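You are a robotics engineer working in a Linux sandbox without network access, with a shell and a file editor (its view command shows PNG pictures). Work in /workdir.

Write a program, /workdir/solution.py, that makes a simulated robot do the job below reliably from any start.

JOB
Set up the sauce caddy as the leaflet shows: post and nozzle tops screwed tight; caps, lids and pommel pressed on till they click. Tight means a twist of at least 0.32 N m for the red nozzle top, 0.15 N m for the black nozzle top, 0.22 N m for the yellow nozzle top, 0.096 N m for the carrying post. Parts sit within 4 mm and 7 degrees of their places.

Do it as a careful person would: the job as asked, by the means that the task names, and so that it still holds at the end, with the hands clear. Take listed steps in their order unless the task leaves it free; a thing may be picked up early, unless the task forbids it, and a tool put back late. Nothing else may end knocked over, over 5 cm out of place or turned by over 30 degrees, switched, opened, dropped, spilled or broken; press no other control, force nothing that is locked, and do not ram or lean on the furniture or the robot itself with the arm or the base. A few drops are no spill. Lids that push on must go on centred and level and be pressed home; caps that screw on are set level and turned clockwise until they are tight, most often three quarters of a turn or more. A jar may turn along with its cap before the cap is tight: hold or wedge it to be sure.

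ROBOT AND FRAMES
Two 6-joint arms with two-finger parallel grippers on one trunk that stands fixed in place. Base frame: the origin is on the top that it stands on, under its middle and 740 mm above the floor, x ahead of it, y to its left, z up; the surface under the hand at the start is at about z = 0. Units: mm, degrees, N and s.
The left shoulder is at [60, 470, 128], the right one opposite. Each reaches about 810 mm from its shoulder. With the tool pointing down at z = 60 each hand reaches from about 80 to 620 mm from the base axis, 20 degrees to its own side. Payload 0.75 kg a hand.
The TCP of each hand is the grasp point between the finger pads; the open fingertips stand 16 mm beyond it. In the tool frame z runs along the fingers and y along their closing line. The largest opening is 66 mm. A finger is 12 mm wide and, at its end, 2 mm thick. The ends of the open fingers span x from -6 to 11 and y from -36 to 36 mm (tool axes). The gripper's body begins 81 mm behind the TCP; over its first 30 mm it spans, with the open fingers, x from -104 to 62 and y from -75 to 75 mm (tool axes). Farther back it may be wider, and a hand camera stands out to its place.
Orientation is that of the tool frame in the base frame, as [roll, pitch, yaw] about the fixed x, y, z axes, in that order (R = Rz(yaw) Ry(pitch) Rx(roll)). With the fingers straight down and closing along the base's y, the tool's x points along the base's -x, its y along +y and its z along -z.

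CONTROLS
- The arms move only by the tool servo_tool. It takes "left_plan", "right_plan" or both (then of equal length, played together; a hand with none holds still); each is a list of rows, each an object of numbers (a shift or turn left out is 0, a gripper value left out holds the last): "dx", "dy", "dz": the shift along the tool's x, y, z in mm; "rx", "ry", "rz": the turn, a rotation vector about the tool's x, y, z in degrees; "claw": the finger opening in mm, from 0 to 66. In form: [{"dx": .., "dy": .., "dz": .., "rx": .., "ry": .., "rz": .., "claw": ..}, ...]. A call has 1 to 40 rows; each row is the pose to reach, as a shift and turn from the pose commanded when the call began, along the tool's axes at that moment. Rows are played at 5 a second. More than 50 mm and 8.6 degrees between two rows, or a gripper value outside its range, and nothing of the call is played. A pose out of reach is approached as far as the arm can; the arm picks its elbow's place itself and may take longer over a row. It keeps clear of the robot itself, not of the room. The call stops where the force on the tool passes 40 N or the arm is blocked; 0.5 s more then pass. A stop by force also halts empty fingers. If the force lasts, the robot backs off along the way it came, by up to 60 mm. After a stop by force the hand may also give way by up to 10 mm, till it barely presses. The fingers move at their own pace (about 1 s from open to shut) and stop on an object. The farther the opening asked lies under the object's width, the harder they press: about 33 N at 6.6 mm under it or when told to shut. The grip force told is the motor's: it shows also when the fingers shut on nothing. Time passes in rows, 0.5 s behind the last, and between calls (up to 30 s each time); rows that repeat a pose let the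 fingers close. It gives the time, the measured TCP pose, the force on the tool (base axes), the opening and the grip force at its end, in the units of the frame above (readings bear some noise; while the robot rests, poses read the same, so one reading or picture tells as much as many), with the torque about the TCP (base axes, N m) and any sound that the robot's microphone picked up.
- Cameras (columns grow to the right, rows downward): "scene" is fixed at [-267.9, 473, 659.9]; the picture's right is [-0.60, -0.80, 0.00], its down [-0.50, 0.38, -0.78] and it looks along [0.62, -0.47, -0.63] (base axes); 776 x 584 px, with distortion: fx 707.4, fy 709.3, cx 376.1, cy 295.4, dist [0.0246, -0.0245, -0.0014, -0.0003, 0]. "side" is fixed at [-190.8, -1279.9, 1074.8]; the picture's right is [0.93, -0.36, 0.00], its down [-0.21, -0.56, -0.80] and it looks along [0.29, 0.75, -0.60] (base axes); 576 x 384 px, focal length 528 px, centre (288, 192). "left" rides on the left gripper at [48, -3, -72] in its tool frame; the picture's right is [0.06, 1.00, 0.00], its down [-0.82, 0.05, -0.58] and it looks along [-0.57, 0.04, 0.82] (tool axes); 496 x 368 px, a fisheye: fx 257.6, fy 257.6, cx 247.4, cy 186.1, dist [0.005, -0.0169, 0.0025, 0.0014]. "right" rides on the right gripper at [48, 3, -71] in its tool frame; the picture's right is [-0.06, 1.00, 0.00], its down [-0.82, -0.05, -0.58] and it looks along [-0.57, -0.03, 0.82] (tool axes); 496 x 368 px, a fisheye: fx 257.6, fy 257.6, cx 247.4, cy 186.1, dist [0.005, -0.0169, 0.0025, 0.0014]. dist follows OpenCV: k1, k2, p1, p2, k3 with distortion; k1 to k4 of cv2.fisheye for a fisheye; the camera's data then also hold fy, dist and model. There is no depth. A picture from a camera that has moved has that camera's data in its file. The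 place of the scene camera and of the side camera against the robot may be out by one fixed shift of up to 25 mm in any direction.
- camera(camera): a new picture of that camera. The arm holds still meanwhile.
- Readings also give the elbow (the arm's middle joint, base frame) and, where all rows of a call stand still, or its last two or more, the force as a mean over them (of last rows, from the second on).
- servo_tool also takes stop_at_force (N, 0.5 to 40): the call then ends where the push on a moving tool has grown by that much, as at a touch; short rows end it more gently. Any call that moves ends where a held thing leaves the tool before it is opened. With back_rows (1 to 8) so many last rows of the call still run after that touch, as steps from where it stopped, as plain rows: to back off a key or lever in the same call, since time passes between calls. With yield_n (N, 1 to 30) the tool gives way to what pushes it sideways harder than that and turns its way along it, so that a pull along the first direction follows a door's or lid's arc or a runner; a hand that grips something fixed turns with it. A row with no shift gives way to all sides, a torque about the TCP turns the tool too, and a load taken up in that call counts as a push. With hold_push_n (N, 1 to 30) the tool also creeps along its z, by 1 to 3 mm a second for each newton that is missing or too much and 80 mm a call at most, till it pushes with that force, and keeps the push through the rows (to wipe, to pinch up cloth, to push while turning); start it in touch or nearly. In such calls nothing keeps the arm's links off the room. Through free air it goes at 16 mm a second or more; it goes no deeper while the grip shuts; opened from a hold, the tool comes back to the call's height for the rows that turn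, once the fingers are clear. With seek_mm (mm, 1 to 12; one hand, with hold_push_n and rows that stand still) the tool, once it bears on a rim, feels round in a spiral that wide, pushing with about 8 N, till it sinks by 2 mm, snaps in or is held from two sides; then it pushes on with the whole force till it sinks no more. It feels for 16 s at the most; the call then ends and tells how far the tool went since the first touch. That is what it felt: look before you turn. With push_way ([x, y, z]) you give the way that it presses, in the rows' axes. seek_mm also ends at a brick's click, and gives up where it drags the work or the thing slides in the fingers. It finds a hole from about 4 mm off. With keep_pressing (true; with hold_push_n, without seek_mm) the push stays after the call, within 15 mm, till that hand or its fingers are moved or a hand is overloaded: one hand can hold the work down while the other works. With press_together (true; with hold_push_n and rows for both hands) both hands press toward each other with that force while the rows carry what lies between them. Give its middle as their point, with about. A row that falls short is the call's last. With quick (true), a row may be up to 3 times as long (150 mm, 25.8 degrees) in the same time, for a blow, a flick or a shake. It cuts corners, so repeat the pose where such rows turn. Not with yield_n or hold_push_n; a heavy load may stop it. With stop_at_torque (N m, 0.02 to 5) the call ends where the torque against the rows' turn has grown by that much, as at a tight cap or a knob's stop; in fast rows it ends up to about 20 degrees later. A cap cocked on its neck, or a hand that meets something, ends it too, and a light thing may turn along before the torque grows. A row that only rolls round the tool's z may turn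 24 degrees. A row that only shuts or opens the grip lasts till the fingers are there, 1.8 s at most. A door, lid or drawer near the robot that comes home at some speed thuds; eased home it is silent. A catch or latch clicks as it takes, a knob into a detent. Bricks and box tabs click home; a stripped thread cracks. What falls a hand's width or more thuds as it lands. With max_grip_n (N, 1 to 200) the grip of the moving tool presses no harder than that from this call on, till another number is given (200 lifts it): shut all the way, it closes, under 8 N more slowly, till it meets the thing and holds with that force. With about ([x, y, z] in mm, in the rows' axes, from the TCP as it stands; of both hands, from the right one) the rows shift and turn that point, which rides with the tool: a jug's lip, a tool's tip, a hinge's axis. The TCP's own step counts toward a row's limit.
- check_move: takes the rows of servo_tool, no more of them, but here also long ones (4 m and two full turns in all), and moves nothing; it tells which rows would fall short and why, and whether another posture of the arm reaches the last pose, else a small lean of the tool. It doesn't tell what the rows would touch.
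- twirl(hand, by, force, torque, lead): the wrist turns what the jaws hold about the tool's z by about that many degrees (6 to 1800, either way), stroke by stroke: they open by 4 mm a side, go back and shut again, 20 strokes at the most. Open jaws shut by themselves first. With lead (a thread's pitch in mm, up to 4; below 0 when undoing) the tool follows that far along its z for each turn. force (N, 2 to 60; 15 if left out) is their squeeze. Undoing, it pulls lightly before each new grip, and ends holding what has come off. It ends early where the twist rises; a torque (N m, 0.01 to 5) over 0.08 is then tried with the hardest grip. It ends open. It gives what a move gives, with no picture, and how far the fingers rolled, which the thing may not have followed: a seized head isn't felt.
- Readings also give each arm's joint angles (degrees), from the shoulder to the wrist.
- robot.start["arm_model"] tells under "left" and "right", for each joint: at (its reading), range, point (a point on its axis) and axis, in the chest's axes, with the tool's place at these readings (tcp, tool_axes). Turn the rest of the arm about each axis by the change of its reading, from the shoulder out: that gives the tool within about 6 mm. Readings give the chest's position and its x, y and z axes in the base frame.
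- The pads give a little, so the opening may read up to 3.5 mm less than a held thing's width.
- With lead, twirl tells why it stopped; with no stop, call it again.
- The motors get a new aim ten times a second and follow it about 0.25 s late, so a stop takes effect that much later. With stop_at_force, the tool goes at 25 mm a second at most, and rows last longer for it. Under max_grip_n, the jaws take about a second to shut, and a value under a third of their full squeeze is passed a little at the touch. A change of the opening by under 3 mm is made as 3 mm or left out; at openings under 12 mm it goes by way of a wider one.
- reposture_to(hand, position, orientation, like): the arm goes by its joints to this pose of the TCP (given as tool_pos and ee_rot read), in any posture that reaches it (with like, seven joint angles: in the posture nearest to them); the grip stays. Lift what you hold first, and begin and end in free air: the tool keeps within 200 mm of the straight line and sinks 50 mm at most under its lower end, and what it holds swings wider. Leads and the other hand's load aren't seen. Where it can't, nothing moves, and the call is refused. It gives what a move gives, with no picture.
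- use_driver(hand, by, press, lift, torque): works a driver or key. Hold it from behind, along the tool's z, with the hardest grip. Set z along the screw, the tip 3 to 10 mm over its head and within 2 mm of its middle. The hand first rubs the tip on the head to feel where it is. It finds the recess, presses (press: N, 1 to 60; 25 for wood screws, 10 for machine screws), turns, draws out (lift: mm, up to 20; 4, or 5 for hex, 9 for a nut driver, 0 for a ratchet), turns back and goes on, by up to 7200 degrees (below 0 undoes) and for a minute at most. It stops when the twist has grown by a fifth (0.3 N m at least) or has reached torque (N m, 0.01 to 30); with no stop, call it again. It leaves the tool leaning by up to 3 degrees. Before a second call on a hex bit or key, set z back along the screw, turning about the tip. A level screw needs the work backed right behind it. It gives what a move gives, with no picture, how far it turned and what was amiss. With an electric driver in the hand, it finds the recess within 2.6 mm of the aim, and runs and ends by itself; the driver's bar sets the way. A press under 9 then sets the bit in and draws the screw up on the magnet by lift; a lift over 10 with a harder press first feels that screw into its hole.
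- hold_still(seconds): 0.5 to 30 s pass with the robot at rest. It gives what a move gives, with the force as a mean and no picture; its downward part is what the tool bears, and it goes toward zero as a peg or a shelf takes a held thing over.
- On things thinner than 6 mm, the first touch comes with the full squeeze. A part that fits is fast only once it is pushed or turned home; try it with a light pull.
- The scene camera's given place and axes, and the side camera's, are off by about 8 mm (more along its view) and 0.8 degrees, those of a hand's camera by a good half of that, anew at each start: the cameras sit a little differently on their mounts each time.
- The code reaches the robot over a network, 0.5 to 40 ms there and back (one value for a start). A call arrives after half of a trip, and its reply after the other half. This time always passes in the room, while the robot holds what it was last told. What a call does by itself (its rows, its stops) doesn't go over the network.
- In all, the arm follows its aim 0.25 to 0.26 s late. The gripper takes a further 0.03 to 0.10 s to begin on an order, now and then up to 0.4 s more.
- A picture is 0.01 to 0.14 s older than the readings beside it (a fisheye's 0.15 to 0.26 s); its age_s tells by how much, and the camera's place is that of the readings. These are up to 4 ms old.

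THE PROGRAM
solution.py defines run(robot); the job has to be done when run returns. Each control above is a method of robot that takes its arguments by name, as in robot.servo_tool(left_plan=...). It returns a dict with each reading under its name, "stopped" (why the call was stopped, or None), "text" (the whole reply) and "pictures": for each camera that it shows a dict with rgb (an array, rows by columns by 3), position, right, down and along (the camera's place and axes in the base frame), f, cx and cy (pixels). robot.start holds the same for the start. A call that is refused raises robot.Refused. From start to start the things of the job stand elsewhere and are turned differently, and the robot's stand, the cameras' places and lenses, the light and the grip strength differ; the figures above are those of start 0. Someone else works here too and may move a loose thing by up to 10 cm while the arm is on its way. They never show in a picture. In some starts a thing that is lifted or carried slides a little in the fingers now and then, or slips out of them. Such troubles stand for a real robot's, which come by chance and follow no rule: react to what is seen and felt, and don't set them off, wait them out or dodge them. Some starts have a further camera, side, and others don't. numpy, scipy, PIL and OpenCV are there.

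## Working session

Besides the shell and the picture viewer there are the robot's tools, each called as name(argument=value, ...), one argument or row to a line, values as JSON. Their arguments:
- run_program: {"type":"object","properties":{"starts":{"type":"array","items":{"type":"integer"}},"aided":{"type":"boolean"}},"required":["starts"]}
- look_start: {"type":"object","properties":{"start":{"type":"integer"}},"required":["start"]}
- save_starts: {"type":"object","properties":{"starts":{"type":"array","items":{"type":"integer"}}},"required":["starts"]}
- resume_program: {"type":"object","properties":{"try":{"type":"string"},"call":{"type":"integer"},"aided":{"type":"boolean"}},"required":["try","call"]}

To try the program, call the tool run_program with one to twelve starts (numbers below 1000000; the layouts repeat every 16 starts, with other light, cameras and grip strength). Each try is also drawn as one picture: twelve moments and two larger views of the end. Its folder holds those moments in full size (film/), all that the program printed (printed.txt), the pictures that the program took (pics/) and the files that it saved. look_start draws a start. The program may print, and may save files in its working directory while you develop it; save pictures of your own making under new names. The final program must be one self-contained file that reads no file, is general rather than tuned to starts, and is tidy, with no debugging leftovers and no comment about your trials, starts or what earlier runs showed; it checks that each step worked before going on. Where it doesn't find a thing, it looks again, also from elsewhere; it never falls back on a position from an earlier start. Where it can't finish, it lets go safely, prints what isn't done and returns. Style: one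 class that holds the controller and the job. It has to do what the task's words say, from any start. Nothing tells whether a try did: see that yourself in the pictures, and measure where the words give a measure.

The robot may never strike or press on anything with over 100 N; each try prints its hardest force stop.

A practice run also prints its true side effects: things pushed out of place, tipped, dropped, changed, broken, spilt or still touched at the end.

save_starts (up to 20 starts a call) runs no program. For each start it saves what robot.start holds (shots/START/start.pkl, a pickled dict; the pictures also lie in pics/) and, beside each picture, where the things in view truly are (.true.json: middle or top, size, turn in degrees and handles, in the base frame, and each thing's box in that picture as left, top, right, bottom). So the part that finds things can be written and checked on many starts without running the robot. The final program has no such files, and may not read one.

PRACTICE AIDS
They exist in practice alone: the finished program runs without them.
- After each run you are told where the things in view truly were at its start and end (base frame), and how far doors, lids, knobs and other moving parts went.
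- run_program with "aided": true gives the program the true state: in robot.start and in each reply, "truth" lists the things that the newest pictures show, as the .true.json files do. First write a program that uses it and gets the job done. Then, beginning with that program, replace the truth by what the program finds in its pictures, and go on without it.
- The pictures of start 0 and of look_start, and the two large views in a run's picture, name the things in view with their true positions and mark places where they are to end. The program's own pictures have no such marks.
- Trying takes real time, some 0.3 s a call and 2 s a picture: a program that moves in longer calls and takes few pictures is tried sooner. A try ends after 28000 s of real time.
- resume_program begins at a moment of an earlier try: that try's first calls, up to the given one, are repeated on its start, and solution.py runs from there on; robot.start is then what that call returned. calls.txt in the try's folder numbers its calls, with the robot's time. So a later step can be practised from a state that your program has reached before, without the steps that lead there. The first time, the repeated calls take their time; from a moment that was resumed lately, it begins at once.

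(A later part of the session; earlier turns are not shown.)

```bash
cd /workdir && cat src/a_geo.py src/b_vision.py
```

```text
"""Sets up the sauce caddy: post, bottles, nozzle tops, tip caps, pots, lids, spoons, pommel.

Lengths are in mm and angles in degrees. Places are given in the caddy's frame: its origin lies
on the table under the stud, and its axes are those of the base.
"""
import contextlib
import itertools
from types import SimpleNamespace

import cv2
import numpy as np
from scipy.sparse.csgraph import dijkstra
from scipy.spatial.transform import Rotation

SIDE = {'left': 1, 'right': -1}
OTHER = {'left': 'right', 'right': 'left'}
EX, EY, EZ = np.eye(3)
DOWN = np.diag([-1.0, 1.0, -1.0])
JOINT_LOW = np.array([-120, -95, 20, -150, 12, -170])
JOINT_HIGH = np.array([120, 66, 165, 150, 121, 170])
OPEN = 66.0


# ---------------------------------------------------------------- poses and arms

def unit(v):
    return v / (np.linalg.norm(v, axis=-1, keepdims=True) + 1e-12)


def turn(vector):
    """Rotation matrices of rotation vectors."""
    v = np.radians(np.asarray(vector, float))
    angle = np.linalg.norm(v, axis=-1)[..., None, None] / np.pi
    skew = np.cross(np.eye(3), v[..., None, :])
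    return np.eye(3) + np.sinc(angle) * skew + np.sinc(angle / 2) ** 2 / 2 * skew @ skew


def about(axis, angle):
    return turn(np.asarray(angle, float)[..., None] * axis)


def turn_vector(rotation):
    return Rotation.from_matrix(rotation).as_rotvec(degrees=True)


def swing(a, b):
    """The least rotation that takes direction a to direction b."""
    normal = np.cross(a, b)
    size = np.linalg.norm(normal)
    return about(normal / size if size > 1e-9 else EX, np.degrees(np.arctan2(size, a @ b)))


def pose(place=(0, 0, 0), rotation=np.eye(3)):
    shape = np.broadcast_shapes(np.shape(place)[:-1], np.shape(rotation)[:-2])
    out = np.zeros(shape + (4, 4))
    out[..., :3, :3], out[..., :3, 3], out[..., 3, 3] = rotation, place, 1
    return out


def inverse(frame):
    back = np.swapaxes(frame[..., :3, :3], -1, -2)
    return pose(-(back @ frame[..., :3, 3:])[..., 0], back)


def carry(frame, points):
    return points @ np.swapaxes(frame[..., :3, :3], -1, -2) + frame[..., None, :3, 3]


def nudged(frame, twist):
    """The frame shifted, and turned about its own origin, along the outer axes."""
    return pose(frame[..., :3, 3] + twist[..., :3], turn(twist[..., 3:]) @ frame[..., :3, :3])


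def twist_between(a, b):
    rotation = b[..., :3, :3] @ np.swapaxes(a[..., :3, :3], -1, -2)
    angles = turn_vector(rotation.reshape(-1, 3, 3)).reshape(rotation.shape[:-1])
    return np.concatenate([b[..., :3, 3] - a[..., :3, 3], angles], -1)


def raised(frame, height):
    return pose(np.asarray(height, float)[..., None] * EZ) @ frame


def facing(yaw, lean=0.0):
    """A tool that points down, leans by lean toward yaw, and whose camera looks toward yaw."""
    return about(EZ, yaw) @ about(EY, -np.asarray(lean, float)) @ DOWN


def shoulder(hand):
    return np.array([60.0, 470.0 * SIDE[hand], 128.0])


def arm_points(hand, q):
    """Elbow, wrist and tool axes at the joint angles q."""
    s = -SIDE[hand]
    upper = about(EZ, s * q[..., 0]) @ about(EY, q[..., 1])
    fore = upper @ about(EY, q[..., 2])
    elbow = shoulder(hand) + upper @ [59.55, 0, 300]
    tool = fore @ about(EZ, s * q[..., 3]) @ about(EY, q[..., 4]) @ about(EZ, s * q[..., 5])
    return elbow, elbow + 300 * fore[..., 2], tool


def forward(hand, q):
    _, wrist, tool = arm_points(hand, q)
    return pose(wrist + 200 * tool[..., 2], tool)


def backward(hand, frame):
    """Joint angles for tool poses, elbow up; NaN where the arm is too short."""
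    s, upper, kink = -SIDE[hand], np.hypot(59.55, 300), np.degrees(np.arctan2(59.55, 300))
    x, y, z = np.moveaxis(frame[..., :3, 3] - 200 * frame[..., :3, 2] - shoulder(hand), -1, 0)
    cosine = (x * x + y * y + z * z - upper ** 2 - 300 ** 2) / (600 * upper)
    bend = np.arccos(np.clip(cosine, -1, 1))
    waist = np.degrees(np.arctan2(y, x))
    lift = np.degrees(np.arctan2(np.hypot(x, y), z)
                      - np.arctan2(300 * np.sin(bend), upper + 300 * np.cos(bend)))
    bend = np.degrees(bend)
    w = np.swapaxes(about(EZ, waist) @ about(EY, lift + bend), -1, -2) @ frame[..., :3, :3]
    wrist = np.degrees([s * np.arctan2(w[..., 1, 2], w[..., 0, 2]),
                        np.arccos(np.clip(w[..., 2, 2], -1, 1)),
                        s * np.arctan2(w[..., 2, 1], -w[..., 2, 0])])
    q = np.stack([s * waist, lift - kink, bend + kink, *wrist], -1)
    return np.where((cosine > 1)[..., None], np.nan, q)


def joint_room(q):
    """How far the tightest joint is from its limit; negative for a pose out of reach."""
    return np.nan_to_num(np.minimum(q - JOINT_LOW, JOINT_HIGH - q).min(-1), nan=-99.0)
from a_geo import *
# ---------------------------------------------------------------- shapes

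CIRCLE = about(EZ, np.arange(0, 360, 9.0))[..., 0]


def lathe(*profile):
    """Corners of a convex body of revolution, from (radius, height) pairs."""
    return np.vstack([radius * CIRCLE + height * EZ for radius, height in profile])


def block(low, high):
    return np.array(np.meshgrid(*zip(low, high)), float).reshape(3, -1).T


BALL = lathe((0.5, -0.9), (1, -0.35), (1, 0.35), (0.5, 0.9))[::3]
TRAY = block((-99.8, -385.0, 2.6), (189.9, 394.7, 11.6))
PLATE = block((-84.7, -146.6, 14), (84.7, 156.7, 14))
TRAY_FLOOR, PLATE_TOP = 9.0, 15.0

# Each kind of part: its convex pieces as (radius, height) profiles.
PROFILES = {
    'post': [[(9, 0), (9, 158)], [(4.7, 158), (4.7, 170), (3.7, 171)]],
    'bottle': [[(22, 0), (23.8, 1.5), (23.8, 90), (16.3, 98.6)], [(15.8, 98), (15.8, 114)]],
    'nozzle': [[(19.6, 0), (19.9, 14.7), (18.2, 16)], [(7.9, 15.3), (3.8, 27.8)],
               [(3.8, 27.8), (3.8, 40.6), (2.4, 44)]],
    'cap': [[(7, 0), (7, 16), (5.5, 18)]],
    'pot': [[(24.6, 0), (24.9, 44)]],
    'lid': [[(28.2, 0), (28.5, 10.6), (26.7, 12)]],
    'spoon': [[(3.7, 0), (3.7, 70)], [(2, 67.5), (7.4, 71.5), (11, 80), (11, 88), (7.4, 96.5), (2, 101)]],
    'pommel': [[(12.8, 0), (12.8, 14)], [(13, 14), (18.7, 18.3), (18.9, 27.7), (13.3, 32.8)]]}
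BODIES = {kind: [lathe(*piece) for piece in pieces] for kind, pieces in PROFILES.items()}
BODIES['spoon'][1][:, 0] = BODIES['spoon'][1][:, 0] / 3 - 1.5
HEIGHT = {kind: pieces[-1][-1][1] for kind, pieces in PROFILES.items()}
RADIUS = {kind: max(r for piece in pieces for r, _ in piece) for kind, pieces in PROFILES.items()}

# Each colour: the mix of red, green and blue that shows its edges; hue, saturation, value.
COLOURS = {
    'red': ((1, -1.1, 0), (-20, 15), (0.38, 1), (25, 999)),
    'orange': ((1, -1.1, 0), (13, 32), (0.45, 1), (40, 999)),
    'brown': ((1, -1.25, 0), (18, 36), (0.36, 0.75), (40, 175)),
    'yellow': ((0.39, 0.39, -1), (33, 54), (0.45, 1), (25, 999)),
    'green': ((-0.94, 1, 0), (72, 170), (0.22, 1), (15, 999)),
    'blue': ((-1, 0, 1), (195, 245), (0.12, 1), (20, 190)),
    'black': ((-1 / 6, -1 / 6, -1 / 6), (-60, 300), (0, 0.5), (0, 92)),
    'grey': ((0.2, 0.2, 0.4), (-60, 300), (0, 0.3), (60, 999))}
TRAY_COLOUR = np.array([210.0, 198.0, 160.0])


def skin(kind, step, stride):
    """Points all over a part."""
    return np.vstack([lathe(*np.linspace(a, b, 2 + int(b[1] - a[1]) // step))[::stride]
                      for piece in PROFILES[kind] for a, b in zip(piece, piece[1:])])


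def floor_at(points):
    """Height of the table, tray or plate under points."""
    height = np.zeros(np.shape(points)[:-1])
    for body, top in ((TRAY, TRAY_FLOOR), (PLATE, PLATE_TOP)):
        over = (points[..., :2] > body[0, :2]) & (points[..., :2] < body[-1, :2])
        height = np.where(over.all(-1), top, height)
    return height


def middle(part):
    return part.frame[:3, 3] + part.frame[:3, 2] * HEIGHT[part.kind] / 2


def bodies(part, frame=None):
    return [carry(part.frame if frame is None else frame, b) for b in BODIES[part.kind]]


def upright(axis):
    """The axes of a part whose z is axis and whose y is level."""
    heading = np.degrees(np.arctan2(axis[1], axis[0]))
    return about(EZ, heading) @ about(EY, np.degrees(np.arccos(np.clip(axis[2], -1, 1))))


def resting(kind, spots, axis):
    """Poses of a part that rests on the floor, its middle over spots and its axis as given."""
    rotation = upright(axis)
    corners = (np.vstack(BODIES[kind]) - HEIGHT[kind] / 2 * EZ) @ rotation.T
    height = floor_at(spots) - corners[:, 2].min()
    return pose(spots * [1, 1, 0] + height[..., None] * EZ - HEIGHT[kind] / 2 * axis, rotation)


# Outline of the +y finger as its camera sees it, with the jaws shut: start, end, samples.
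FINGER_EDGES = [((15.29, 17.61, -20), (8.44, 2.56, 14.2), 16),
                ((3.38, 0.0, 15.74), (0.07, 0.0, 15.64), 6),
                ((-2.54, 0.22, 12.97), (-25.58, 6.67, -50), 24)]
FINGER_BODY = [np.array([(8, 1.5, 17), (5, 0, 16), (-1.6, 0, 16), (-30, 7.5, -62), (-30, 30, -62),
                         (20, 28, -44), (20, 5, -44)], float),
               block((-30, 7.5, -75), (30, 32, -44))]


# ---------------------------------------------------------------- pictures

def project(view, points):
    """Pixels of points in a fisheye view."""
    c = (points - view.camera[:3, 3]) @ view.camera[:3, :3]
    radius = np.hypot(c[..., 0], c[..., 1]) + 1e-9
    angle = np.arctan2(radius, c[..., 2])
    bent = angle * np.polyval(view.lens, np.minimum(angle, 1.4) ** 2)
    return view.centre + view.focus * c[..., :2] * (bent / radius)[..., None]


def sample(image, pixels, smooth=False):
    """Values of an image at pixels; zero outside of it."""
    flat = pixels.reshape(-1, 2).astype(np.float32)
    grid = np.resize(flat, (len(flat) // 1000 + 1, 1000, 2))
    values = cv2.remap(image, grid, None, cv2.INTER_LINEAR if smooth else cv2.INTER_NEAREST)
    return values.ravel()[:len(flat)].reshape(pixels.shape[:-1])


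def outline(view, corners, step=3.0):
    """Points on the outline of a convex body, about step pixels apart, and their tangents."""
    rays = unit(corners - view.camera[:3, 3])
    below = (rays[:, 2] < -0.02).all()
    frame = swing(EZ, unit(np.array([1e-3, 0, -1])) if below else unit(rays.mean(0)))
    local = rays @ frame
    if local[:, 2].min() < 0.015:
        return np.zeros((0, 3)), np.zeros((0, 3))
    flat = (1000 * local[:, :2] / local[:, 2:]).astype(np.float32)
    first = cv2.convexHull(flat, returnPoints=False)[:, 0]
    second = np.roll(first, -1)
    lengths = np.linalg.norm(rays[first] - rays[second], axis=1) * view.focus[0]
    ends = np.cumsum(lengths)
    along = np.arange(step / 2, ends[-1], step)
    side = np.searchsorted(ends, along)
    a, b = corners[first[side]], corners[second[side]]
    share = 1 - (ends[side] - along) / lengths[side]
    near, far = (np.linalg.norm(end - view.camera[:3, 3], axis=1) for end in (a, b))
    share = share * near / (share * near + (1 - share) * far)
    return a + (b - a) * share[:, None], unit(b - a)


def silhouette(view, bodies, grow=0):
    """Mask of the pixels that convex bodies cover."""
    mask = np.zeros(view.rgb.shape[:2], np.uint8)
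    for corners in bodies:
        points = outline(view, corners, 2.0)[0]
        points = points[unit(points - view.camera[:3, 3]) @ view.camera[:3, 2] > -0.3]
        if len(points) > 2:
            cv2.fillPoly(mask, [np.round(16 * project(view, points)).astype(np.int32)], 1, shift=4)
    return cv2.dilate(mask, np.ones((2 * grow + 1,) * 2, np.uint8))


def find_edges(view, points, tangents, image, usable, reach, contrast, either=False):
    """Looks across an outline for the place where the image falls off, or either falls or rises.

    Gives the points whose edge was found, how far outside it lies in pixels, and by how many
    pixels a shift of the point would move it outward.
    """
    if not len(points):
        return np.zeros((0, 3)), np.zeros(0), np.zeros((0, 3))
    pixels = project(view, points)
    slopes = np.stack([project(view, points + 0.05 * e) - pixels for e in np.eye(3)], -1) / 0.05
    normals = unit((slopes @ tangents[..., None])[..., 0])[:, ::-1] * [1, -1]
    steps = np.arange(-reach - 2, reach + 2.01, 0.5)
    across = pixels[:, None] + steps[:, None] * normals[:, None]
    kernel = np.array([[1, 1, 1, 0.6, 0, -0.6, -1, -1, -1]]) / 3.6
    fall = cv2.filter2D(sample(image, across, True), -1, kernel)[:, 4:-4]
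    seen = sample(usable, across) > 0
    fall, steps = (abs(fall) if either else fall) * (seen[:, :-8] & seen[:, 8:]), steps[4:-4]
    peak = np.zeros_like(fall, bool)
    peak[:, 1:-1] = (fall[:, 1:-1] >= fall[:, :-2]) & (fall[:, 1:-1] >= fall[:, 2:])
    best = np.argmax(peak * fall * np.exp(-0.35 * (steps / reach) ** 2), 1).clip(1, len(steps) - 2)
    rows = np.arange(len(best))
    a, b, c = (fall[rows, best + k] for k in (-1, 0, 1))
    offsets = steps[best] + 0.25 * np.clip((a - c) / (a - 2 * b + c - 1e-9), -2, 2)
    found = peak[rows, best] & (b > contrast) & (a > 0) & (c > 0)
    return points[found], offsets[found], (normals[:, None] @ slopes)[found, 0]


def edge_equations(edges, pivot, spread):
    """Robust normal equations for the twist about pivot that lays outlines on their edges."""
    points, offsets, slopes = (np.concatenate(column) for column in zip(*edges))
    jacobian = np.hstack([slopes, np.radians(np.cross(points - pivot, slopes))])
    trust = 1 / (1 + (offsets / spread) ** 2) ** 2
    weighted = jacobian.T * trust / spread ** 2
    return weighted @ jacobian, weighted @ offsets, int((abs(offsets) < 1).sum())


def channel(view, mix):
    return cv2.GaussianBlur(view.rgb.astype(np.float32) @ np.float32(mix), (0, 0), 0.5)


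YELLOWNESS, DARKNESS = np.array([0.5, 0.5, -1]), np.array([-1, -1, -1]) / 6


def finger_outline(gap):
    points, tangents = [], []
    for side in (1, -1):
        for start, end, count in FINGER_EDGES:
            points.append((np.linspace(start, end, count) + gap / 2 * EY) * [1, side, 1])
            tangents.append(np.tile(unit(np.subtract(start, end)) * [side, 1, side], (count, 1)))
    return np.vstack(points), np.vstack(tangents)


def finger_bodies(gap):
    return [(corners + gap / 2 * EY) * [1, side, 1] for corners in FINGER_BODY for side in (1, -1)]


def fit_mount(view, mount):
    """Camera pose in the tool frame, and its information, from the outline of the fingers."""
    view = SimpleNamespace(**{**vars(view), 'camera': mount})
    dark, usable = channel(view, DARKNESS), np.ones(view.rgb.shape[:2], np.uint8)
    points, tangents = finger_outline(view.gap)
    along = unit(project(view, points + tangents) - project(view, points))
    outward = 4 * along[:, ::-1] * [1, -1]
    shifts = np.mgrid[-20:20.1:1.5, -20:20.1:1.5, -15:15.1:3].reshape(3, -1).T @ mount[:3, :3].T
    pixels = project(view, points - shifts[:, None])
    fall = sample(dark, pixels - outward) - sample(dark, pixels + outward)
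    view.camera = pose(shifts[np.clip(fall, -10, 25).sum(1).argmax()]) @ mount
    prior = np.diag(1 / np.array([8, 8, 8, 0.4, 0.4, 0.4]) ** 2)
    for reach in (10, 8, 6, 4, 3, 3):
        edges = [find_edges(view, points, tangents, dark, usable, reach, 10)]
        weight, pull, _ = edge_equations(edges, view.camera[:3, 3], reach / 4)
        pull = -pull + prior @ twist_between(view.camera, mount)
        view.camera = nudged(view.camera, np.linalg.solve(weight + prior, pull))
    return view.camera, weight


def search_tray(view):
    """The level shift of the camera that lays the tray's pattern best on the picture."""
    cell, reach = 5.0, 36
    x, y = np.meshgrid(np.arange(-330, 420, cell), np.arange(-630, 630, cell), indexing='ij')
    pixels = project(view, np.stack([x, y, np.full_like(x, TRAY_FLOOR)], -1))
    tint = channel(view, YELLOWNESS) / (channel(view, -2 * DARKNESS) + 30)
    seen = sample(view.free, pixels) > 0
    tint = sample(tint, pixels)
    tint = np.clip(tint, *np.percentile(tint[seen], [15, 92]))
    tint = (tint - tint[seen].mean()) * seen
    inside = [(x > b[0, 0]) & (x < b[-1, 0]) & (y > b[0, 1]) & (y < b[-1, 1]) for b in (TRAY, PLATE)]
    pattern = np.float32(inside[0] & ~inside[1])[reach:-reach, reach:-reach]
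    match = cv2.matchTemplate(np.float32(tint), pattern, cv2.TM_CCORR)
    return -cell * np.append(np.array(np.unravel_index(match.argmax(), match.shape)) - reach, 0)


def fit_camera(view, usable, plate, spread, reaches):
    """Moves the view's camera, and the caddy's plate, till tray and plate lie on their edges.

    spread tells how far the camera may shift and turn, and the plate slide and turn. Gives the
    plate's pose, the information that the edges hold on the camera, and how many of them agree.
    """
    yellow, starts = channel(view, YELLOWNESS), (view.camera, plate)
    prior, level = np.diag(1 / np.square(spread)), np.eye(6)[:, [0, 1, 5]]
    for reach in reaches:
        eye, sliding = view.camera[:3, 3], level.copy()
        sliding[:3, 2] = np.radians(np.cross(EZ, eye - plate[:3, 3]))
        weight, pull, agree = np.zeros((9, 9)), np.zeros(9), 0
        for body, sign, share in ((TRAY, 1, 0), (carry(plate, PLATE), -1, 1)):
            edges = find_edges(view, *outline(view, body, 4.0), sign * yellow, usable, reach, 7)
            own_weight, own_pull, count = edge_equations([edges], eye, reach / 4)
            effect = np.hstack([-np.eye(6), share * sliding])
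            weight += effect.T @ own_weight @ effect
            pull, agree = pull + effect.T @ own_pull, agree + count
        back = np.append(twist_between(view.camera, starts[0]), twist_between(plate, starts[1]) @ level)
        step = np.linalg.solve(weight + prior, pull + prior @ back)
        view.camera, plate = nudged(view.camera, step[:6]), nudged(plate, level @ step[6:])
    return plate, weight[:6, :6], agree


def colour_mask(view, colour):
    if colour not in view.masks:
        smooth = cv2.GaussianBlur(view.rgb, (0, 0), 0.7) * np.float32(view.gain)
        view.hsv = cv2.cvtColor(smooth, cv2.COLOR_RGB2HSV)
        view.hsv[..., 0] = (view.hsv[..., 0] + 60) % 360 - 60
        low, high = np.array(COLOURS[colour][1:]).T
        view.masks[colour] = np.uint8(((view.hsv >= low) & (view.hsv <= high)).all(-1))
    return view.masks[colour]


def shaded(view, pieces, usable):
    """A copy of the view in which black means dark for the light that falls around these bodies."""
    black, shape = colour_mask(view, 'black'), silhouette(view, pieces)
    light, wide = view.hsv[..., 2], cv2.dilate(shape, np.ones((25, 25), np.uint8))
    inside, around = light[(wide & usable & black) > 0], light[((wide - shape) & usable) > 0]
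    if len(inside) > 20 and len(around) > 20:
        black = black & (light < 0.45 * np.percentile(inside, 20) + 0.55 * np.median(around))
    return SimpleNamespace(**{**vars(view), 'masks': {'black': black}})


def agreement(part, frame, views, usables):
    """How well a part at this pose explains the patch of its colour: 1 at best."""
    hits, counts, size = np.zeros(2), np.zeros(2), 0
    for view, usable in zip(views, usables):
        shape, colour = silhouette(view, bodies(part, frame)), colour_mask(view, part.colour)
        inner = cv2.erode(shape, np.ones((3, 3), np.uint8))
        near, far = (cv2.dilate(shape, np.ones((k, k), np.uint8)) for k in (3, 9))
        for k, zone in enumerate((inner & usable, (far - near) & usable)):
            hits[k] += np.count_nonzero(zone & colour)
            counts[k] += np.count_nonzero(zone)
        size += np.count_nonzero(inner)
    inside, around = hits / (counts + 5)
    return (inside - around) * min(1.0, 4 * counts[0] / (size + 1))


def outer_outline(view, pieces, step):
    """The outline of several convex pieces together."""
    outlines = []
    for k, piece in enumerate(pieces):
        points, tangents = outline(view, piece, step)
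        outer = sample(silhouette(view, pieces[:k] + pieces[k + 1:]), project(view, points)) == 0
        outlines.append((points[outer], tangents[outer]))
    return [np.vstack(column) for column in zip(*outlines)]


def best_trial(part, trials, views, usables, doubts=0.0):
    """Of poses that lie close together, the one whose outline best encloses the part's colour."""
    frame, scores = trials[len(trials) // 2], np.zeros(len(trials)) - doubts
    for view, usable in zip(views, usables):
        points, tangents = outer_outline(view, bodies(part, frame), 3.0)
        if len(points) > 8:
            chosen = np.linspace(0, len(points) - 1, min(len(points), 70)).astype(int)
            points, rays = points[chosen], points[chosen] - view.camera[:3, 3]
            pixel = np.linalg.norm(rays, axis=1)[:, None] / view.focus[0]
            outward = unit(np.cross(tangents[chosen], rays)) * np.maximum(0.9, 1.2 * pixel)
            vote = np.float32(usable) * (np.float32(colour_mask(view, part.colour)) * 2 - 1)
            for out in (-2.5, -1, 1, 2.5):
                probes = carry(trials @ inverse(frame), points + out * outward)
                scores -= np.sign(out) * sample(vote, project(view, probes)).mean(1) / 4
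    return scores.max(), trials[scores.argmax()]


def fit_part(part, frame, views, usables, spread, axes=np.eye(3), reaches=(6, 4, 3, 3), pivot=None):
    """The pose near frame that lays the part's outline on its edges, and the share that agrees.

    spread tells how far it may shift along and turn about the given axes.
    """
    both = np.kron(np.eye(2), axes)
    prior = both @ np.diag(1 / np.square(spread)) @ both.T
    images = [channel(view, COLOURS[part.colour][0] * view.gain) for view in views]
    offset = pose(EZ * HEIGHT[part.kind] / 2 if pivot is None else pivot)
    start = centre = frame @ offset
    for reach in reaches:
        pieces, edges, seen = bodies(part, centre @ inverse(offset)), [], 0
        for view, image, usable in zip(views, images, usables):
            points, tangents = outer_outline(view, pieces, 2.5)
            edges.append(find_edges(view, points, tangents, image, usable, reach, 7,
                                    part.colour == 'grey'))
            seen += np.count_nonzero(sample(cv2.erode(usable, np.ones((5, 5))), project(view, points)))
        weight, pull, agree = edge_equations(edges, centre[:3, 3], reach / 4)
        pull = pull + prior @ twist_between(centre, start)
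        centre = nudged(centre, np.linalg.solve(weight + prior, pull))
    return centre @ inverse(offset), agree / (seen + 5)


def near_end(frame, view):
    """Of a cap's end that faces the camera: its outward direction, how squarely it is seen, and
    how light its middle is beside its brim."""
    eye, centre = view.camera[:3, 3], carry(frame, HEIGHT['cap'] / 2 * EZ[None])[0]
    outward = frame[:3, 2] * np.sign(frame[:3, 2] @ (eye - centre))
    end = centre + HEIGHT['cap'] / 2 * outward
    light = view.rgb.max(-1) + np.float32(2)
    rings = (level_grid(1, 1)[:, None] + radius * CIRCLE for radius in (1.8, 5.2))
    inner, brim = (sample(light, project(view, end + ring @ frame[:3, :3].T), True) for ring in rings)
    return outward, outward @ unit(eye - end), min(inner.mean(1) / (np.percentile(brim, 35, axis=1) + 0.1))


def likely_poses(part, views, usables, spots, axes, count=4):
    """The resting poses, over spots, at which most of the part lies on its colour."""
    hull = skin(part.kind, 30, 11)
    hull = hull[np.hypot(hull[:, 0], hull[:, 1]) > 0.6 * RADIUS[part.kind]]
    hull = (hull - hull.mean(0)) * 0.88 + hull.mean(0)
    votes = [np.float32(usable) * (np.float32(colour_mask(view, part.colour)) * 2 - 1)
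             for view, usable in zip(views, usables)]
    scores, frames = [], []
    for axis in axes:
        trials = resting(part.kind, spots, axis)
        cores = carry(trials, hull.mean(0)[None])[:, 0]
        trials = trials[sum(sample(vote, project(view, cores))
                            for view, vote in zip(views, votes)) > 0]
        points = carry(trials, hull)
        scores.append(sum(sample(vote, project(view, points)).mean(-1)
                          for view, vote in zip(views, votes)))
        frames.append(trials)
    scores, frames, best = np.concatenate(scores), np.concatenate(frames), []
    centres = carry(frames, hull.mean(0)[None])[:, 0]
    while len(best) < count and len(scores) and scores.max() > 0:
        top = scores.argmax()
        best.append(frames[top])
        scores[np.linalg.norm(centres - centres[top], axis=1) < 1.5 * RADIUS[part.kind] + 5] = 0
    return best
```

```bash
cd /workdir && cat src/c_sense.py
```

```text
from b_vision import *
# ---------------------------------------------------------------- the robot and its job

# An arm's model: joint offsets, sag at shoulder and elbow, camera mount, origin of the caddy.
MODEL_GUESS = np.array([0, 0, 0, 0, 0, 0, 0.04, 0.04, 0, 0, 0, 0, 0, 0, 280, -30, 0])
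MODEL_SPREAD = np.array([0.8, 0.4, 0.4, 2.5, 2, 2.5, 0.1, 0.15, 6, 6, 6, 0.4, 0.4, 0.4, 200, 200, 1.5])
POSE_NOISE = np.diag(np.array([0.35, 0.35, 0.35, 0.07, 0.07, 0.07]) ** 2)
MOUNT_NOISE = np.diag(np.array([0.2, 0.2, 0.2, 0.1, 0.1, 0.15]) ** 2)


def softened(weight, noise):
    return np.linalg.solve(np.eye(6) + weight @ noise, weight)


def joint_errors(model, q):
    errors = np.broadcast_to(model[:6], q.shape).copy()
    fore = np.sin(np.radians(q[..., 1] + q[..., 2]))
    errors[..., 1] += model[6] * (np.sin(np.radians(q[..., 1] + 11)) + fore) / 1.5
    errors[..., 2] += model[7] * fore
    return errors


SAUCES = {'yellow': -40, 'black': 40, 'red': 120}
RELISHES = {'green': 120, 'orange': 40, 'blue': -40}
SPOONS = {'first': ((150, 15), (-55, -118)), 'second': ((150, 65), (0, -118)),
          'third': ((150, 115), (55, -118))}
POST_STAND = (150, -55)
# The rings, sockets and stud on the plate, and the holders on the tray: x, y, radius, top.
FIXTURES = np.array([(50, y, 28.7, 43) for y in SAUCES.values()]
                    + [(-50, y, 29.5, 29) for y in RELISHES.values()]
                    + [(*socket, 8.5, 45) for _, socket in SPOONS.values()] + [(0, 0, 3, 27)])
HOLDERS = [(*holder, 9, 31) for holder, _ in SPOONS.values()] + [(*POST_STAND, 3, 22)]
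# The feet of the arms and of the camera pole, in the base frame.
FEET = [(60, 470, 112, 75), (60, -470, 112, 75), (0, 0, 52, 100)]
POLE = np.array([(0, 0, 60), (-200, 0, 690.0)])
LYING = about(EZ, np.arange(0, 360, 30.0))[..., 0]


def first(pair):
    return pair[0]


def level_grid(radius, step):
    count = int(radius / step)
    return step * np.mgrid[-count:count + 1, -count:count + 1, 0:1].reshape(3, -1).T


class Sense:
    def __init__(self, robot):
        self.robot, self.now = robot, robot.start
        self.arms = {hand: SimpleNamespace(model=MODEL_GUESS.copy(), mount=None, fingers=None,
                                           sights=[], aim=self.reading(hand), adrift=True,
                                           drift=np.zeros(6), way=np.zeros(6), held=None,
                                           parked=True, busy=False) for hand in SIDE}
        self.parts = {}
        self.gains = {hand: np.ones(3) for hand in SIDE}
        self.plate, self.clicked = np.eye(4), False
        self.dice, self.whim = np.random.default_rng(0), 0.0
        self.add_part('post', 'grey', place=(0, 0, 18), frame=pose([*POST_STAND, TRAY_FLOOR]))
        for colour, y in SAUCES.items():
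            self.add_part(f'{colour} bottle', colour, place=(50, y, PLATE_TOP))
        for kind, carrier in (('nozzle', 'bottle'), ('cap', 'nozzle')):
            for colour in SAUCES:
                self.add_part(f'{colour} {kind}', colour, carrier=f'{colour} {carrier}')
        for colour, y in RELISHES.items():
            self.add_part(f'{colour} pot', colour, place=(-50, y, PLATE_TOP))
        for colour in RELISHES:
            self.add_part(f'{colour} lid', colour, carrier=f'{colour} pot')
        for name, (holder, socket) in SPOONS.items():
            self.add_part(f'{name} spoon', 'grey', place=(*socket, PLATE_TOP),
                          frame=pose([*holder, TRAY_FLOOR]))
        self.add_part('pommel', 'brown', carrier='post')

    def add_part(self, name, colour, place=None, carrier=None, frame=None):
        """Notes a part, in the leaflet's order; it belongs on a place of the plate or on a carrier."""
        self.parts[name] = SimpleNamespace(name=name, kind=name.split()[-1], colour=colour,
                                           place=place, carrier=carrier, frame=frame, in_hand=None,
                                           sure=False, placed=False, done=False)

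    def standing_about(self, *except_for):
        """The parts whose places are known and that no hand holds."""
        return [part for part in self.parts.values() if part.frame is not None
                and part.in_hand is None and not any(part is other for other in except_for)]

    def fixtures(self):
        on_plate = FIXTURES.copy()
        on_plate[:, :2] = carry(self.plate, FIXTURES[:, :3])[:, :2]
        return np.vstack([on_plate, HOLDERS])

    # ------------------------------------------------------------ readings and calibration

    def reading(self, hand):
        rotation = Rotation.from_euler('xyz', self.now[hand + '_ee_rot'], degrees=True)
        return pose(self.now[hand + '_tool_pos'], rotation.as_matrix())

    def joints(self, hand):
        return backward(hand, self.reading(hand))

    def gap(self, hand):
        return self.now[hand + '_finger_gap']

    def modelled(self, hand, q, model):
        return pose(-model[14:]) @ forward(hand, q + joint_errors(model, q))

    def tool(self, hand):
        """Where the tool truly is."""
        return self.modelled(hand, self.joints(hand), self.arms[hand].model)

    def joints_for(self, hand, frames):
        """The joint readings at which the tool truly is at these poses."""
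        arm = self.arms[hand]
        q = backward(hand, pose(arm.model[14:]) @ frames)
        return q - joint_errors(arm.model, q)

    def calibrate(self, hand):
        """Fits the arm's model to all camera poses that were measured so far."""
        arm = self.arms[hand]
        q, cameras, weights = (np.array(column) for column in zip(*arm.sights))
        weights = np.concatenate([weights, [arm.fingers[1]]])

        def misfit(model):
            mount = nudged(arm.mount, model[8:14])
            return np.vstack([twist_between(cameras, self.modelled(hand, q, model) @ mount),
                              twist_between(arm.fingers[0], mount)])

        prior = np.diag(1 / MODEL_SPREAD ** 2)
        for step in range(4):
            error = misfit(arm.model)
            slopes = np.stack([misfit(arm.model + 0.01 * e) - error for e in np.eye(17)], -1) / 0.01
            size = np.einsum('ni,nij,nj->n', error, weights, error)
            trust = 1 / (1 + size / 12) if step else np.ones(len(size))
            weighted = np.swapaxes(slopes, 1, 2) @ weights * trust[:, None, None]
            pull = (weighted @ error[..., None]).sum(0)[:, 0] + prior @ (arm.model - MODEL_GUESS)
            arm.model = arm.model - np.linalg.solve((weighted @ slopes).sum(0) + prior, pull)

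    def snap(self, hand):
        """A picture of a hand's camera, in the tool's frame."""
        arm = self.arms[hand]
        shot = self.robot.camera(camera=hand)['pictures'][hand]
        view = SimpleNamespace(rgb=shot['rgb'], hand=hand, gap=self.gap(hand), masks={},
                               focus=np.array([shot['f'], shot['fy']]),
                               centre=np.array([shot['cx'], shot['cy']]),
                               lens=np.append(np.flip(shot['dist']), 1))
        axes = np.array([shot['right'], shot['down'], shot['along']]).T
        camera = pose(shot['position'], Rotation.from_matrix(axes).as_matrix())
        if arm.mount is None:
            arm.mount = inverse(self.reading(hand)) @ camera
        if len(arm.sights) == 0:
            mount, weight = fit_mount(view, arm.mount)
            arm.fingers = mount, softened(weight, MOUNT_NOISE)
            arm.model[8:14] = twist_between(arm.mount, mount)
        view.q = backward(hand, camera @ inverse(arm.mount))
        view.camera = nudged(arm.mount, arm.model[8:14])
        rows, columns = np.indices(view.rgb.shape[:2])
        rim = np.hypot(columns - view.centre[0], rows - view.centre[1]) > 262
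        rim[:2] = rim[-2:] = rim[:, :2] = rim[:, -2:] = True
        view.free = np.uint8(~rim & (silhouette(view, finger_bodies(view.gap), 2) == 0))
        return view

    def place_view(self, view):
        arm = self.arms[view.hand]
        view.tool = self.modelled(view.hand, view.q, arm.model)
        view.camera = view.tool @ nudged(arm.mount, arm.model[8:14])

    def follow_plate(self, view, usable):
        """Notes how far the caddy, with all that stands on it, has slid on the tray."""
        spread = [0.5, 0.5, 0.6, 0.1, 0.1, 0.1, 1, 1, 0.35]
        plate, _, _ = fit_camera(view, usable, self.plate, spread, (10, 7, 5, 4, 3))
        for part in self.standing_about():
            if part.placed:
                part.frame = plate @ inverse(self.plate) @ part.frame
        self.plate = plate

    def look(self, hand):
        """Takes a picture and improves the calibration with the tray and plate in it."""
        arm, view = self.arms[hand], self.snap(hand)
        self.place_view(view)
        things = [b for part in self.standing_about() for b in bodies(part)] + self.held_bodies(view)
        usable = view.free & (1 - silhouette(view, things, 3))
        if not arm.sights:
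            view.camera = pose(search_tray(view)) @ view.camera
            spread, reaches, needed = [30, 30, 8, 3, 3, 3], (25, 25, 20, 20, 15, 15, 10, 10), 140
        elif len(arm.sights) < 4:
            spread, reaches, needed = [5, 5, 3, 1, 1, 1], (16, 16, 12, 10), 60
        else:
            spread, reaches, needed = [2, 2, 2, 0.5, 0.5, 0.5], (), 30
        if self.parts['post'].placed:
            self.follow_plate(view, usable)
        _, weight, view.agree = fit_camera(view, usable, self.plate, spread + [1e-3] * 3,
                                           reaches + (7, 5, 4, 3, 3))
        if view.agree >= needed:
            arm.sights.append((view.q, view.camera, softened(weight, POSE_NOISE)))
            self.calibrate(hand)
        self.place_view(view)
        bare = silhouette(view, [TRAY]) & usable & (1 - silhouette(view, [carry(self.plate, PLATE)], 4))
        if np.count_nonzero(bare) > 3000 and view.agree >= needed:
            tray = np.median(view.rgb[bare > 0], axis=0)
            gain = TRAY_COLOUR / tray
            if tray.max() > 245:
                gain = self.gains[hand] / self.gains[hand][2] * gain[2]
            self.gains[hand] = gain
        view.gain = self.gains[hand]
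        return view

    # ------------------------------------------------------------ finding things

    def held_bodies(self, view):
        part = self.arms[view.hand].held
        return [] if part is None else bodies(part, view.tool @ part.in_hand)

    def usable(self, view, part):
        """The pixels where no other known thing hides the part or could be taken for it."""
        eye, hiding = view.camera[:3, 3], [] if part.in_hand is not None else self.held_bodies(view)
        distance = np.inf if part.frame is None else np.linalg.norm(middle(part) - eye)
        for other in self.standing_about(part):
            alike = other.colour == part.colour or part.colour in ('black', 'brown')
            if alike or np.linalg.norm(middle(other) - eye) < distance and other.kind != 'spoon':
                hiding += bodies(other)
        if part.colour == 'black':
            origin = self.arms[view.hand].model[14:]
            hiding += [lathe((r, 0), (r, top)) + [x, y, 0] - origin for x, y, r, top in FEET]
            elbow = arm_points(view.hand, view.q)[0]
            for a, b, r in ((*POLE, 24), (shoulder(view.hand), elbow, 50),
                            (shoulder(view.hand) - 90 * EZ, shoulder(view.hand), 62),
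                            (shoulder(view.hand) - [190, 0, 90], shoulder(view.hand) - 90 * EZ, 62)):
                joints = np.linspace(a, b, 4) - origin
                hiding += [np.vstack([r * BALL + c, r * BALL + d]) for c, d in zip(joints, joints[1:])]
            hiding += [lathe((6, 20), (6, top)) + [x, y, 0] for x, y, r, top in self.fixtures() if r < 10]
        return view.free & (1 - silhouette(view, hiding, 1))

    def search(self, part, views, spots, axes):
        """The best resting pose for a part in these views, and how well it agrees with them."""
        usables = [self.usable(view, part) for view in views]
        found = [self.search_near(part, views, usables, frame, [frame[:3, 2]], 9.0)
                 for frame in likely_poses(part, views, usables, spots, axes)]
        return max(found, key=first, default=(0.0, None))

    def search_near(self, part, views, usables, frame, axes, radius):
        """The same within a radius around a pose."""
        if part.colour == 'black':
            views = [shaded(view, bodies(part, frame), usable) for view, usable in zip(views, usables)]
        spots = carry(frame, HEIGHT[part.kind] / 2 * EZ[None]) + level_grid(radius, 1.5)
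        rough = [best_trial(part, resting(part.kind, spots, axis), views, usables) for axis in axes]
        found = []
        for _, frame in sorted(rough, key=first)[-3:]:
            spread = [20, 20, 0.15, 0.01, 0.01, 30 if abs(frame[2, 2]) < 0.7 else 0.01]
            frame, share = fit_part(part, frame, views, usables, spread)
            found.append(((agreement(part, frame, views, usables) + share) / 2, frame))
        return max(found, key=first)
```

```bash
cd /workdir && cat src/d_move.py
```

```text
from c_sense import *


def box_points(low, high, step=14.0):
    """Points on the faces of a box."""
    axes = [np.linspace(a, b, int(np.ceil((b - a) / step)) + 1) for a, b in zip(low, high)]
    points = np.array(np.meshgrid(*axes)).reshape(3, -1).T
    return points[((points == low) | (points == high)).any(1)]


PAD = np.array([0.5, 0, 10.5])
# The +y finger with the jaws shut, in sections: z, x from and to, y from and to.
FINGER = [(16, -2, 6, 0, 2), (11, -4, 9, 0.5, 4.5), (5, -6, 11, 1, 7), (-3, -9, 12, 2, 10.5),
          (-12, -12, 14, 3, 14.5), (-22, -16, 16, 4, 19), (-33, -20, 19, 5, 23),
          (-44, -24, 22, 6, 27), (-55, -28, 30, 7, 30), (-67, -30, 30, 7, 31), (-81, -30, 30, 7, 31)]
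FINGER_POINTS = np.array([(x, y, z) for z, x0, x1, y0, y1 in FINGER[:-1]
                          for x in np.linspace(x0, x1, 3 + (z < -20)) for y in (y0, y1)])
HAND_BOXES = np.array([[(-28, -75, -110), (30, 75, -81)], [(38, -16, -92), (62, 16, -62)],
                       [(-104, -23, -135), (-58, 23, -85)], [(-58, -20, -140), (-28, 20, -110)],
                       [(-34, -38, -170), (36, 38, -110)]])
HAND_POINTS = np.vstack([box_points(*box, step) for box, step in zip(HAND_BOXES, (14, 14, 16, 20, 20))])
STIFFNESS = np.array([0.75, 5.0, 4.4, 0.18, 0.65, 0.18])  # N m a degree


def cylinder_distance(points, radius, low, high):
    side = np.hypot(points[..., 0], points[..., 1]) - radius
    end = np.maximum(low - points[..., 2], points[..., 2] - high)
    return np.hypot(np.maximum(side, 0), np.maximum(end, 0)) + np.minimum(np.maximum(side, end), 0)


def rod_distance(points, a, b):
    share = np.clip((points - a) @ (b - a) / ((b - a) @ (b - a)), 0, 1)
    return np.linalg.norm(points - a - share[..., None] * (b - a), axis=-1)


def eased(count):
    share = np.arange(1, count + 1) / count
    return 0.55 * share + 0.45 * share ** 2 * (3 - 2 * share)


def joint_play(q):
    """By how much the joints sag under their aim, and by how much friction holds them back."""
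    upper = np.radians(q[1])
    out = (59.55 * np.cos(upper) + 300 * np.sin(upper) + 300 * np.sin(upper + np.radians(q[2]))) / 100
    return (np.array([0, 0.05 - 0.23 * out, -0.45, 0, 0, 0]),
            np.array([0.12, 0.1 + 0.13 * out, 0.36, 0.14, 0.18, 0.12]))


class Trouble(Exception):
    """A step went wrong in a way that a new attempt may mend."""


class Move(Sense):
    # ------------------------------------------------------------ clearance

    def hand_points(self, gap):
        finger = FINGER_POINTS + gap / 2 * EY
        return np.vstack([finger, finger * [1, -1, 1], HAND_POINTS])

    def clearance(self, hand, q, gap, load=None, ignore=()):
        """Least distance between the arm, at each row of joint readings, and all else.

        load is a part and its pose in the tool frame; it counts as a piece of the arm.
        """
        arm = self.arms[hand]
        origin = arm.model[14:]
        elbow, wrist, axes = arm_points(hand, q + joint_errors(arm.model, q))
        local = self.hand_points(gap)
        if load is not None:
            local = np.vstack([local, carry(load[1], skin(load[0].kind, 14, 4))])
            ignore = (*ignore, load[0])
        points = carry(pose(wrist + 200 * axes[..., 2] - origin, axes), local)
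        fore = wrist[:, None] + (elbow - wrist)[:, None] * np.linspace(0, 1, 9)[:, None] - origin
        points = np.concatenate([points, fore], 1)
        radii = np.append(np.zeros(len(local)), [42, 42, 36, 33, 33, 36, 40, 45, 50])
        x, y, z = np.moveaxis(points, -1, 0)
        shelf = np.stack([148 - x, y + 90, abs(z - 425) - 12], -1)
        leaflet = np.stack([0.89 * (200 + 0.5 * z - x), abs(y) - 235, z - 285], -1)
        away = np.minimum(shelf.max(-1), leaflet.max(-1))
        low_by_design = np.append(10 * (local[:, 2] > -20), np.zeros(9))
        away = np.minimum(away, np.minimum(390 - x, z - floor_at(points) + low_by_design))
        away = np.minimum(away, rod_distance(points + origin, *POLE) - 24)
        outside = np.maximum(TRAY[0, :2] - points[..., :2], points[..., :2] - TRAY[-1, :2]).max(-1)
        away = np.minimum(away, np.hypot(np.maximum(abs(outside + 2.5) - 2.5, 0), np.maximum(z - 12, 0)))
        least = (away - radii).min(1)
        solids = [(pose([x, y, 0] - origin), r, 0, top) for x, y, r, top in FEET]
        solids += [(pose(shoulder(hand) * [1, 1, 0] - origin - back * EX), 106, 0, top)
                   for back, top in ((0, 175), (70, 120), (140, 100))]
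        solids += [(pose([x, y, 0]), r, 0, top) for x, y, r, top in self.fixtures()]
        for part in self.standing_about(*ignore):
            solids += [(part.frame, max(r for r, _ in piece), piece[0][1], piece[-1][1])
                       for piece in PROFILES[part.kind]]
        low, high = points.min(1) - 45, points.max(1) + 45
        for frame, radius, bottom, top in solids:
            ends = carry(frame, np.array([bottom * EZ, top * EZ]))
            near = ((high > ends.min(0) - radius) & (low < ends.max(0) + radius)).all(1)
            if near.any():
                inside = carry(inverse(frame), points[near])
                away = cylinder_distance(inside, radius, bottom, top) - radii
                least[near] = np.minimum(least[near], away.min(1))
        other = OTHER[hand]
        station = (self.joints(other) if self.arms[other].busy
                   else self.joints_for(other, self.rest_pose(other)))
        elbow, wrist, axes = arm_points(other, station)
        for a, b, radius in ((elbow, wrist, 45), (wrist, wrist + 200 * axes[:, 2], 45),
                             (wrist + 85 * axes[:, 2], wrist + 90 * axes[:, 2], 110)):
            away = rod_distance(points[:, ::5] + origin, a, b) - radius - radii[::5]
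            least = np.minimum(least, away.min(1))
        return least

    def load(self, hand):
        part = self.arms[hand].held
        return None if part is None else (part, part.in_hand)

    def stretch(self, hand, a, b, step=8.0):
        """Joint readings from a to b, so dense that nothing on the hand skips more than step."""
        size = abs(b - a) @ np.radians([500, 500, 400, 150, 250, 110]) * 0.7
        return np.linspace(a, b, int(size / step) + 2)

    def route(self, hand, start, goal, gap, margin):
        """Corners of a clear path through joint space, or None."""
        load = self.load(hand)
        ends = self.clearance(hand, np.array([start, goal]), gap, load)
        ends_at = forward(hand, np.array([start, goal]))

        def clear(a, b):
            q = self.stretch(hand, a, b)
            apart = np.linalg.norm(forward(hand, q)[:, None, :3, 3] - ends_at[:, :3, 3], axis=-1)
            wanted = np.minimum(margin, (ends - 1.5 + 0.15 * apart).min(1))
            return all((self.clearance(hand, q[k], gap, load) >= wanted[k]).all()
                       for k in (slice(None, None, 6), slice(None)))

        def drawn_back(q):
            frame = forward(hand, q)
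            inward = unit((shoulder(hand) - frame[:3, 3]) * [1, 1, 0])
            shifts = [up * EZ + back * inward for up in (25, 55, 90, 140, 200)
                      for back in (0, 25, 60, 110, 170)]
            shifts += [-far * frame[:3, 2] for far in (40, 90)]
            shifts += [far * frame[:3, 0] * [1, 1, 0] for far in (-70, -30, 30, 70)]
            trials = backward(hand, pose(np.array(shifts)) @ frame)
            trials = trials[joint_room(trials) > 0]
            return trials[self.clearance(hand, trials, gap, load) > margin] if len(trials) else trials

        if clear(start, goal):
            return [goal]
        home = self.joints_for(hand, self.rest_pose(hand))
        nodes = np.vstack([start, goal, drawn_back(start), drawn_back(goal), home,
                           np.append(home[:5], start[5]), np.append(home[:5], goal[5])])
        costs = (abs(nodes[:, None] - nodes) * [1.5, 1.5, 1, 1, 1, 1]).max(-1) + 12
        checked = {(0, 1): False}
        costs[0, 1] = np.inf
        for _ in range(250):
            total, before = dijkstra(np.where(np.isinf(costs), 0, costs), indices=0,
                                     return_predecessors=True)
            if np.isinf(total[1]):
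                break
            chain = [1]
            while chain[0] != 0:
                chain.insert(0, before[chain[0]])
            for edge in zip(chain, chain[1:]):
                if edge not in checked:
                    checked[edge] = clear(*nodes[list(edge)])
                if not checked[edge]:
                    costs[edge] = np.inf
                    break
            else:
                return list(nodes[chain[1:]])
        return None

    def rest_pose(self, hand):
        return pose(np.array([235, 300 * SIDE[hand], 290]) - self.arms[hand].model[14:], DOWN)

    # ------------------------------------------------------------ moving

    def call(self, tool, **arguments):
        try:
            self.now = getattr(self.robot, tool)(**arguments)
        except self.robot.Refused as refusal:
            raise Trouble(f'a move was refused: {refusal}') from None
        self.clicked |= any(word in str(self.now.get('heard')) for word in ('click', 'snap'))
        return self.now

    def anchor(self, hand):
        """Makes the robot's commanded pose known again, in free air."""
        self.arms[hand].aim, self.arms[hand].adrift = self.reading(hand), False
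        with contextlib.suppress(Trouble):
            self.call('reposture_to', hand=hand,
                      position=[float(v) for v in self.now[hand + '_tool_pos']],
                      orientation=[float(v) for v in self.now[hand + '_ee_rot']])

    def send(self, hand, aims, claw=None, **options):
        """Plays commanded poses; tells whether all of them were played."""
        arm, poses = self.arms[hand], [self.arms[hand].aim]
        for aim in aims:
            twist = twist_between(poses[-1], aim)
            count = int(max(np.linalg.norm(twist[:3]) / 48, np.linalg.norm(twist[3:]) / 8.0)) + 1
            poses += list(nudged(poses[-1], np.arange(1, count + 1)[:, None] / count * twist))
        poses = np.array(poses[1:])
        while len(poses):
            rows = twist_between(np.eye(4), inverse(arm.aim) @ poses[:40])
            jumps = np.linalg.norm(np.diff(rows[:, 3:], axis=0), axis=1)
            rows = rows[:1 + np.append(jumps > 8.55, True).argmax()]
            plan = [dict(zip(('dx', 'dy', 'dz', 'rx', 'ry', 'rz'), map(float, row))) for row in rows]
            if claw is not None:
                plan[0]['claw'] = float(np.clip(claw, 0, OPEN))
            reply = self.call('servo_tool', **{hand + '_plan': plan}, **options)
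            arm.aim, poses = poses[len(rows) - 1], poses[len(rows):]
            if reply['stopped'] or 'out of reach' in reply['text']:
                arm.aim, arm.adrift = self.reading(hand), True
                return False
        return True

    def follow(self, hand, path, rest=0, free=True, strain=0.0, **options):
        """Leads the joints through these readings, with an aim ahead to beat their friction.

        In free air it learns from where they end how far off their aim is just now.
        """
        arm, aims = self.arms[hand], []
        start = held = self.joints(hand)
        way, run = arm.way * [0, 0.8, 0.8, 0, 0, 0], np.zeros(6)
        for q in path:
            step = np.where(abs(q - held) > 0.02, q - held, 0)
            run = np.where(step * run < 0, 0, run) + step
            way, held = np.where(run, np.sign(run), way), held + step
            sag, friction = joint_play(q)
            way = np.where(abs(strain) > 0.3 * friction, np.sign(strain), way)
            aims.append(forward(hand, q + sag + arm.drift + way * friction + strain))
        played, arm.way = self.send(hand, aims + aims[-1:] * rest, **options), np.sign(way)
        if played and free:
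            lead, moved = backward(hand, arm.aim) - self.joints(hand) - sag, self.joints(hand) - start
            arm.drift = np.where((moved * way > 0.05) | (abs(run) > 0.8),
                                 lead - np.sign(way) * friction,
                                 np.clip(arm.drift, lead - friction, lead + friction))
        return played

    def travel(self, hand, goal, claw=None, rest=1):
        """Takes the tool to a pose by a path that is clear of everything."""
        arm, other = self.arms[hand], self.arms[OTHER[hand]]
        if not (other.parked or other.busy):
            self.park(OTHER[hand])
        arm.parked = False
        if arm.adrift:
            self.anchor(hand)
        arm.drift = 0.6 * arm.drift
        here, there = self.joints(hand), self.joints_for(hand, goal)
        gap = max(self.gap(hand), claw or 0)
        routes = (self.route(hand, here, there, gap, margin) for margin in (14, 8, 3))
        corners = joint_room(there) > -1 and next(filter(None, routes), None)
        if not corners:
            raise Trouble('no clear way for the arm')
        path = []
        for a, b in zip([here] + corners, corners):
            whole = forward(hand, np.linspace(a, b, 9))
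            steps = 8 * twist_between(whole[:-1], whole[1:])
            count = max(np.linalg.norm(steps[:, :3], axis=1).max() / 34,
                        np.linalg.norm(steps[:, 3:], axis=1).max() / 6.2, abs(b - a).max() / 9)
            path += list(a + (b - a) * eased(int(count) + 1)[:, None])
        if not self.follow(hand, path, claw=claw, rest=rest):
            raise Trouble('the arm was stopped on its way')

    def park(self, hand):
        self.travel(hand, self.rest_pose(hand), rest=0)
        self.arms[hand].parked = True

    def slide(self, hand, goal, step=12.0, **options):
        """Takes the tool toward a pose in a straight line, as far as the arm reaches."""
        here = self.tool(hand)
        twist = twist_between(here, goal)
        count = int(max(np.linalg.norm(twist[:3]) / step, np.linalg.norm(twist[3:]) / 5)) + 1
        path = self.joints_for(hand, nudged(here, eased(count)[:, None] * twist))
        path = path[:np.append(joint_room(path) > -4, False).argmin()]
        return len(path) > 0 and self.follow(hand, path, **options)

    def miss(self, hand, goal, point=10 * EZ):
        """How far a point that rides with the tool is from where the goal would have it."""
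        return carry(self.tool(hand), point[None])[0] - carry(goal, point[None])[0]

    def settle(self, hand, goal, point=10 * EZ, within=(0.5, 0.5, 0.8), tries=8):
        """Corrects the tool till that point is where the goal has it."""
        for _ in range(tries):
            if (abs(self.miss(hand, goal, point)) < within).all():
                break
            self.slide(hand, goal)
        return self.miss(hand, goal, point)

    def claw(self, hand, opening, rows=2, **options):
        self.send(hand, [self.arms[hand].aim] * rows, claw=opening, **options)
        return self.gap(hand)

    def roll(self, hand, by, step=20.0, rest=0, **options):
        """Turns the last joint alone, clockwise as seen along the tool; tells if it got there."""
        arm = self.arms[hand]
        count = int(np.ceil(abs(by) / step))
        rows = [{'rz': float(by * min(k + 1, count) / count)} for k in range(count + rest)]
        stopped = self.call('servo_tool', **{hand + '_plan': rows}, **options)['stopped']
        arm.aim = self.reading(hand) if stopped else arm.aim @ pose(rotation=about(EZ, by))
        return not stopped

    def rolled(self, hand):
        """The last joint's angle, clockwise as seen along the tool."""
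        return -SIDE[hand] * self.joints(hand)[5]

    def bear(self, hand, goal, force, point=PAD, **options):
        """Strains the joints so that the tool, if it is held at the goal, exerts this force."""
        q, model, spot = self.joints_for(hand, goal), self.arms[hand].model, pose(point)
        here = self.modelled(hand, q, model) @ spot
        levers = twist_between(here, self.modelled(hand, q + 0.01 * np.eye(6), model) @ spot) / 0.01
        strain = np.degrees(levers[:, :3] @ force) / 1000 / STIFFNESS
        return self.follow(hand, [q], free=False, strain=strain, **options)

    def twist(self, hand):
        """The torque with which the wrist turns clockwise."""
        return -float(self.reading(hand)[:3, 2] @ self.now[hand + '_moment'])
```

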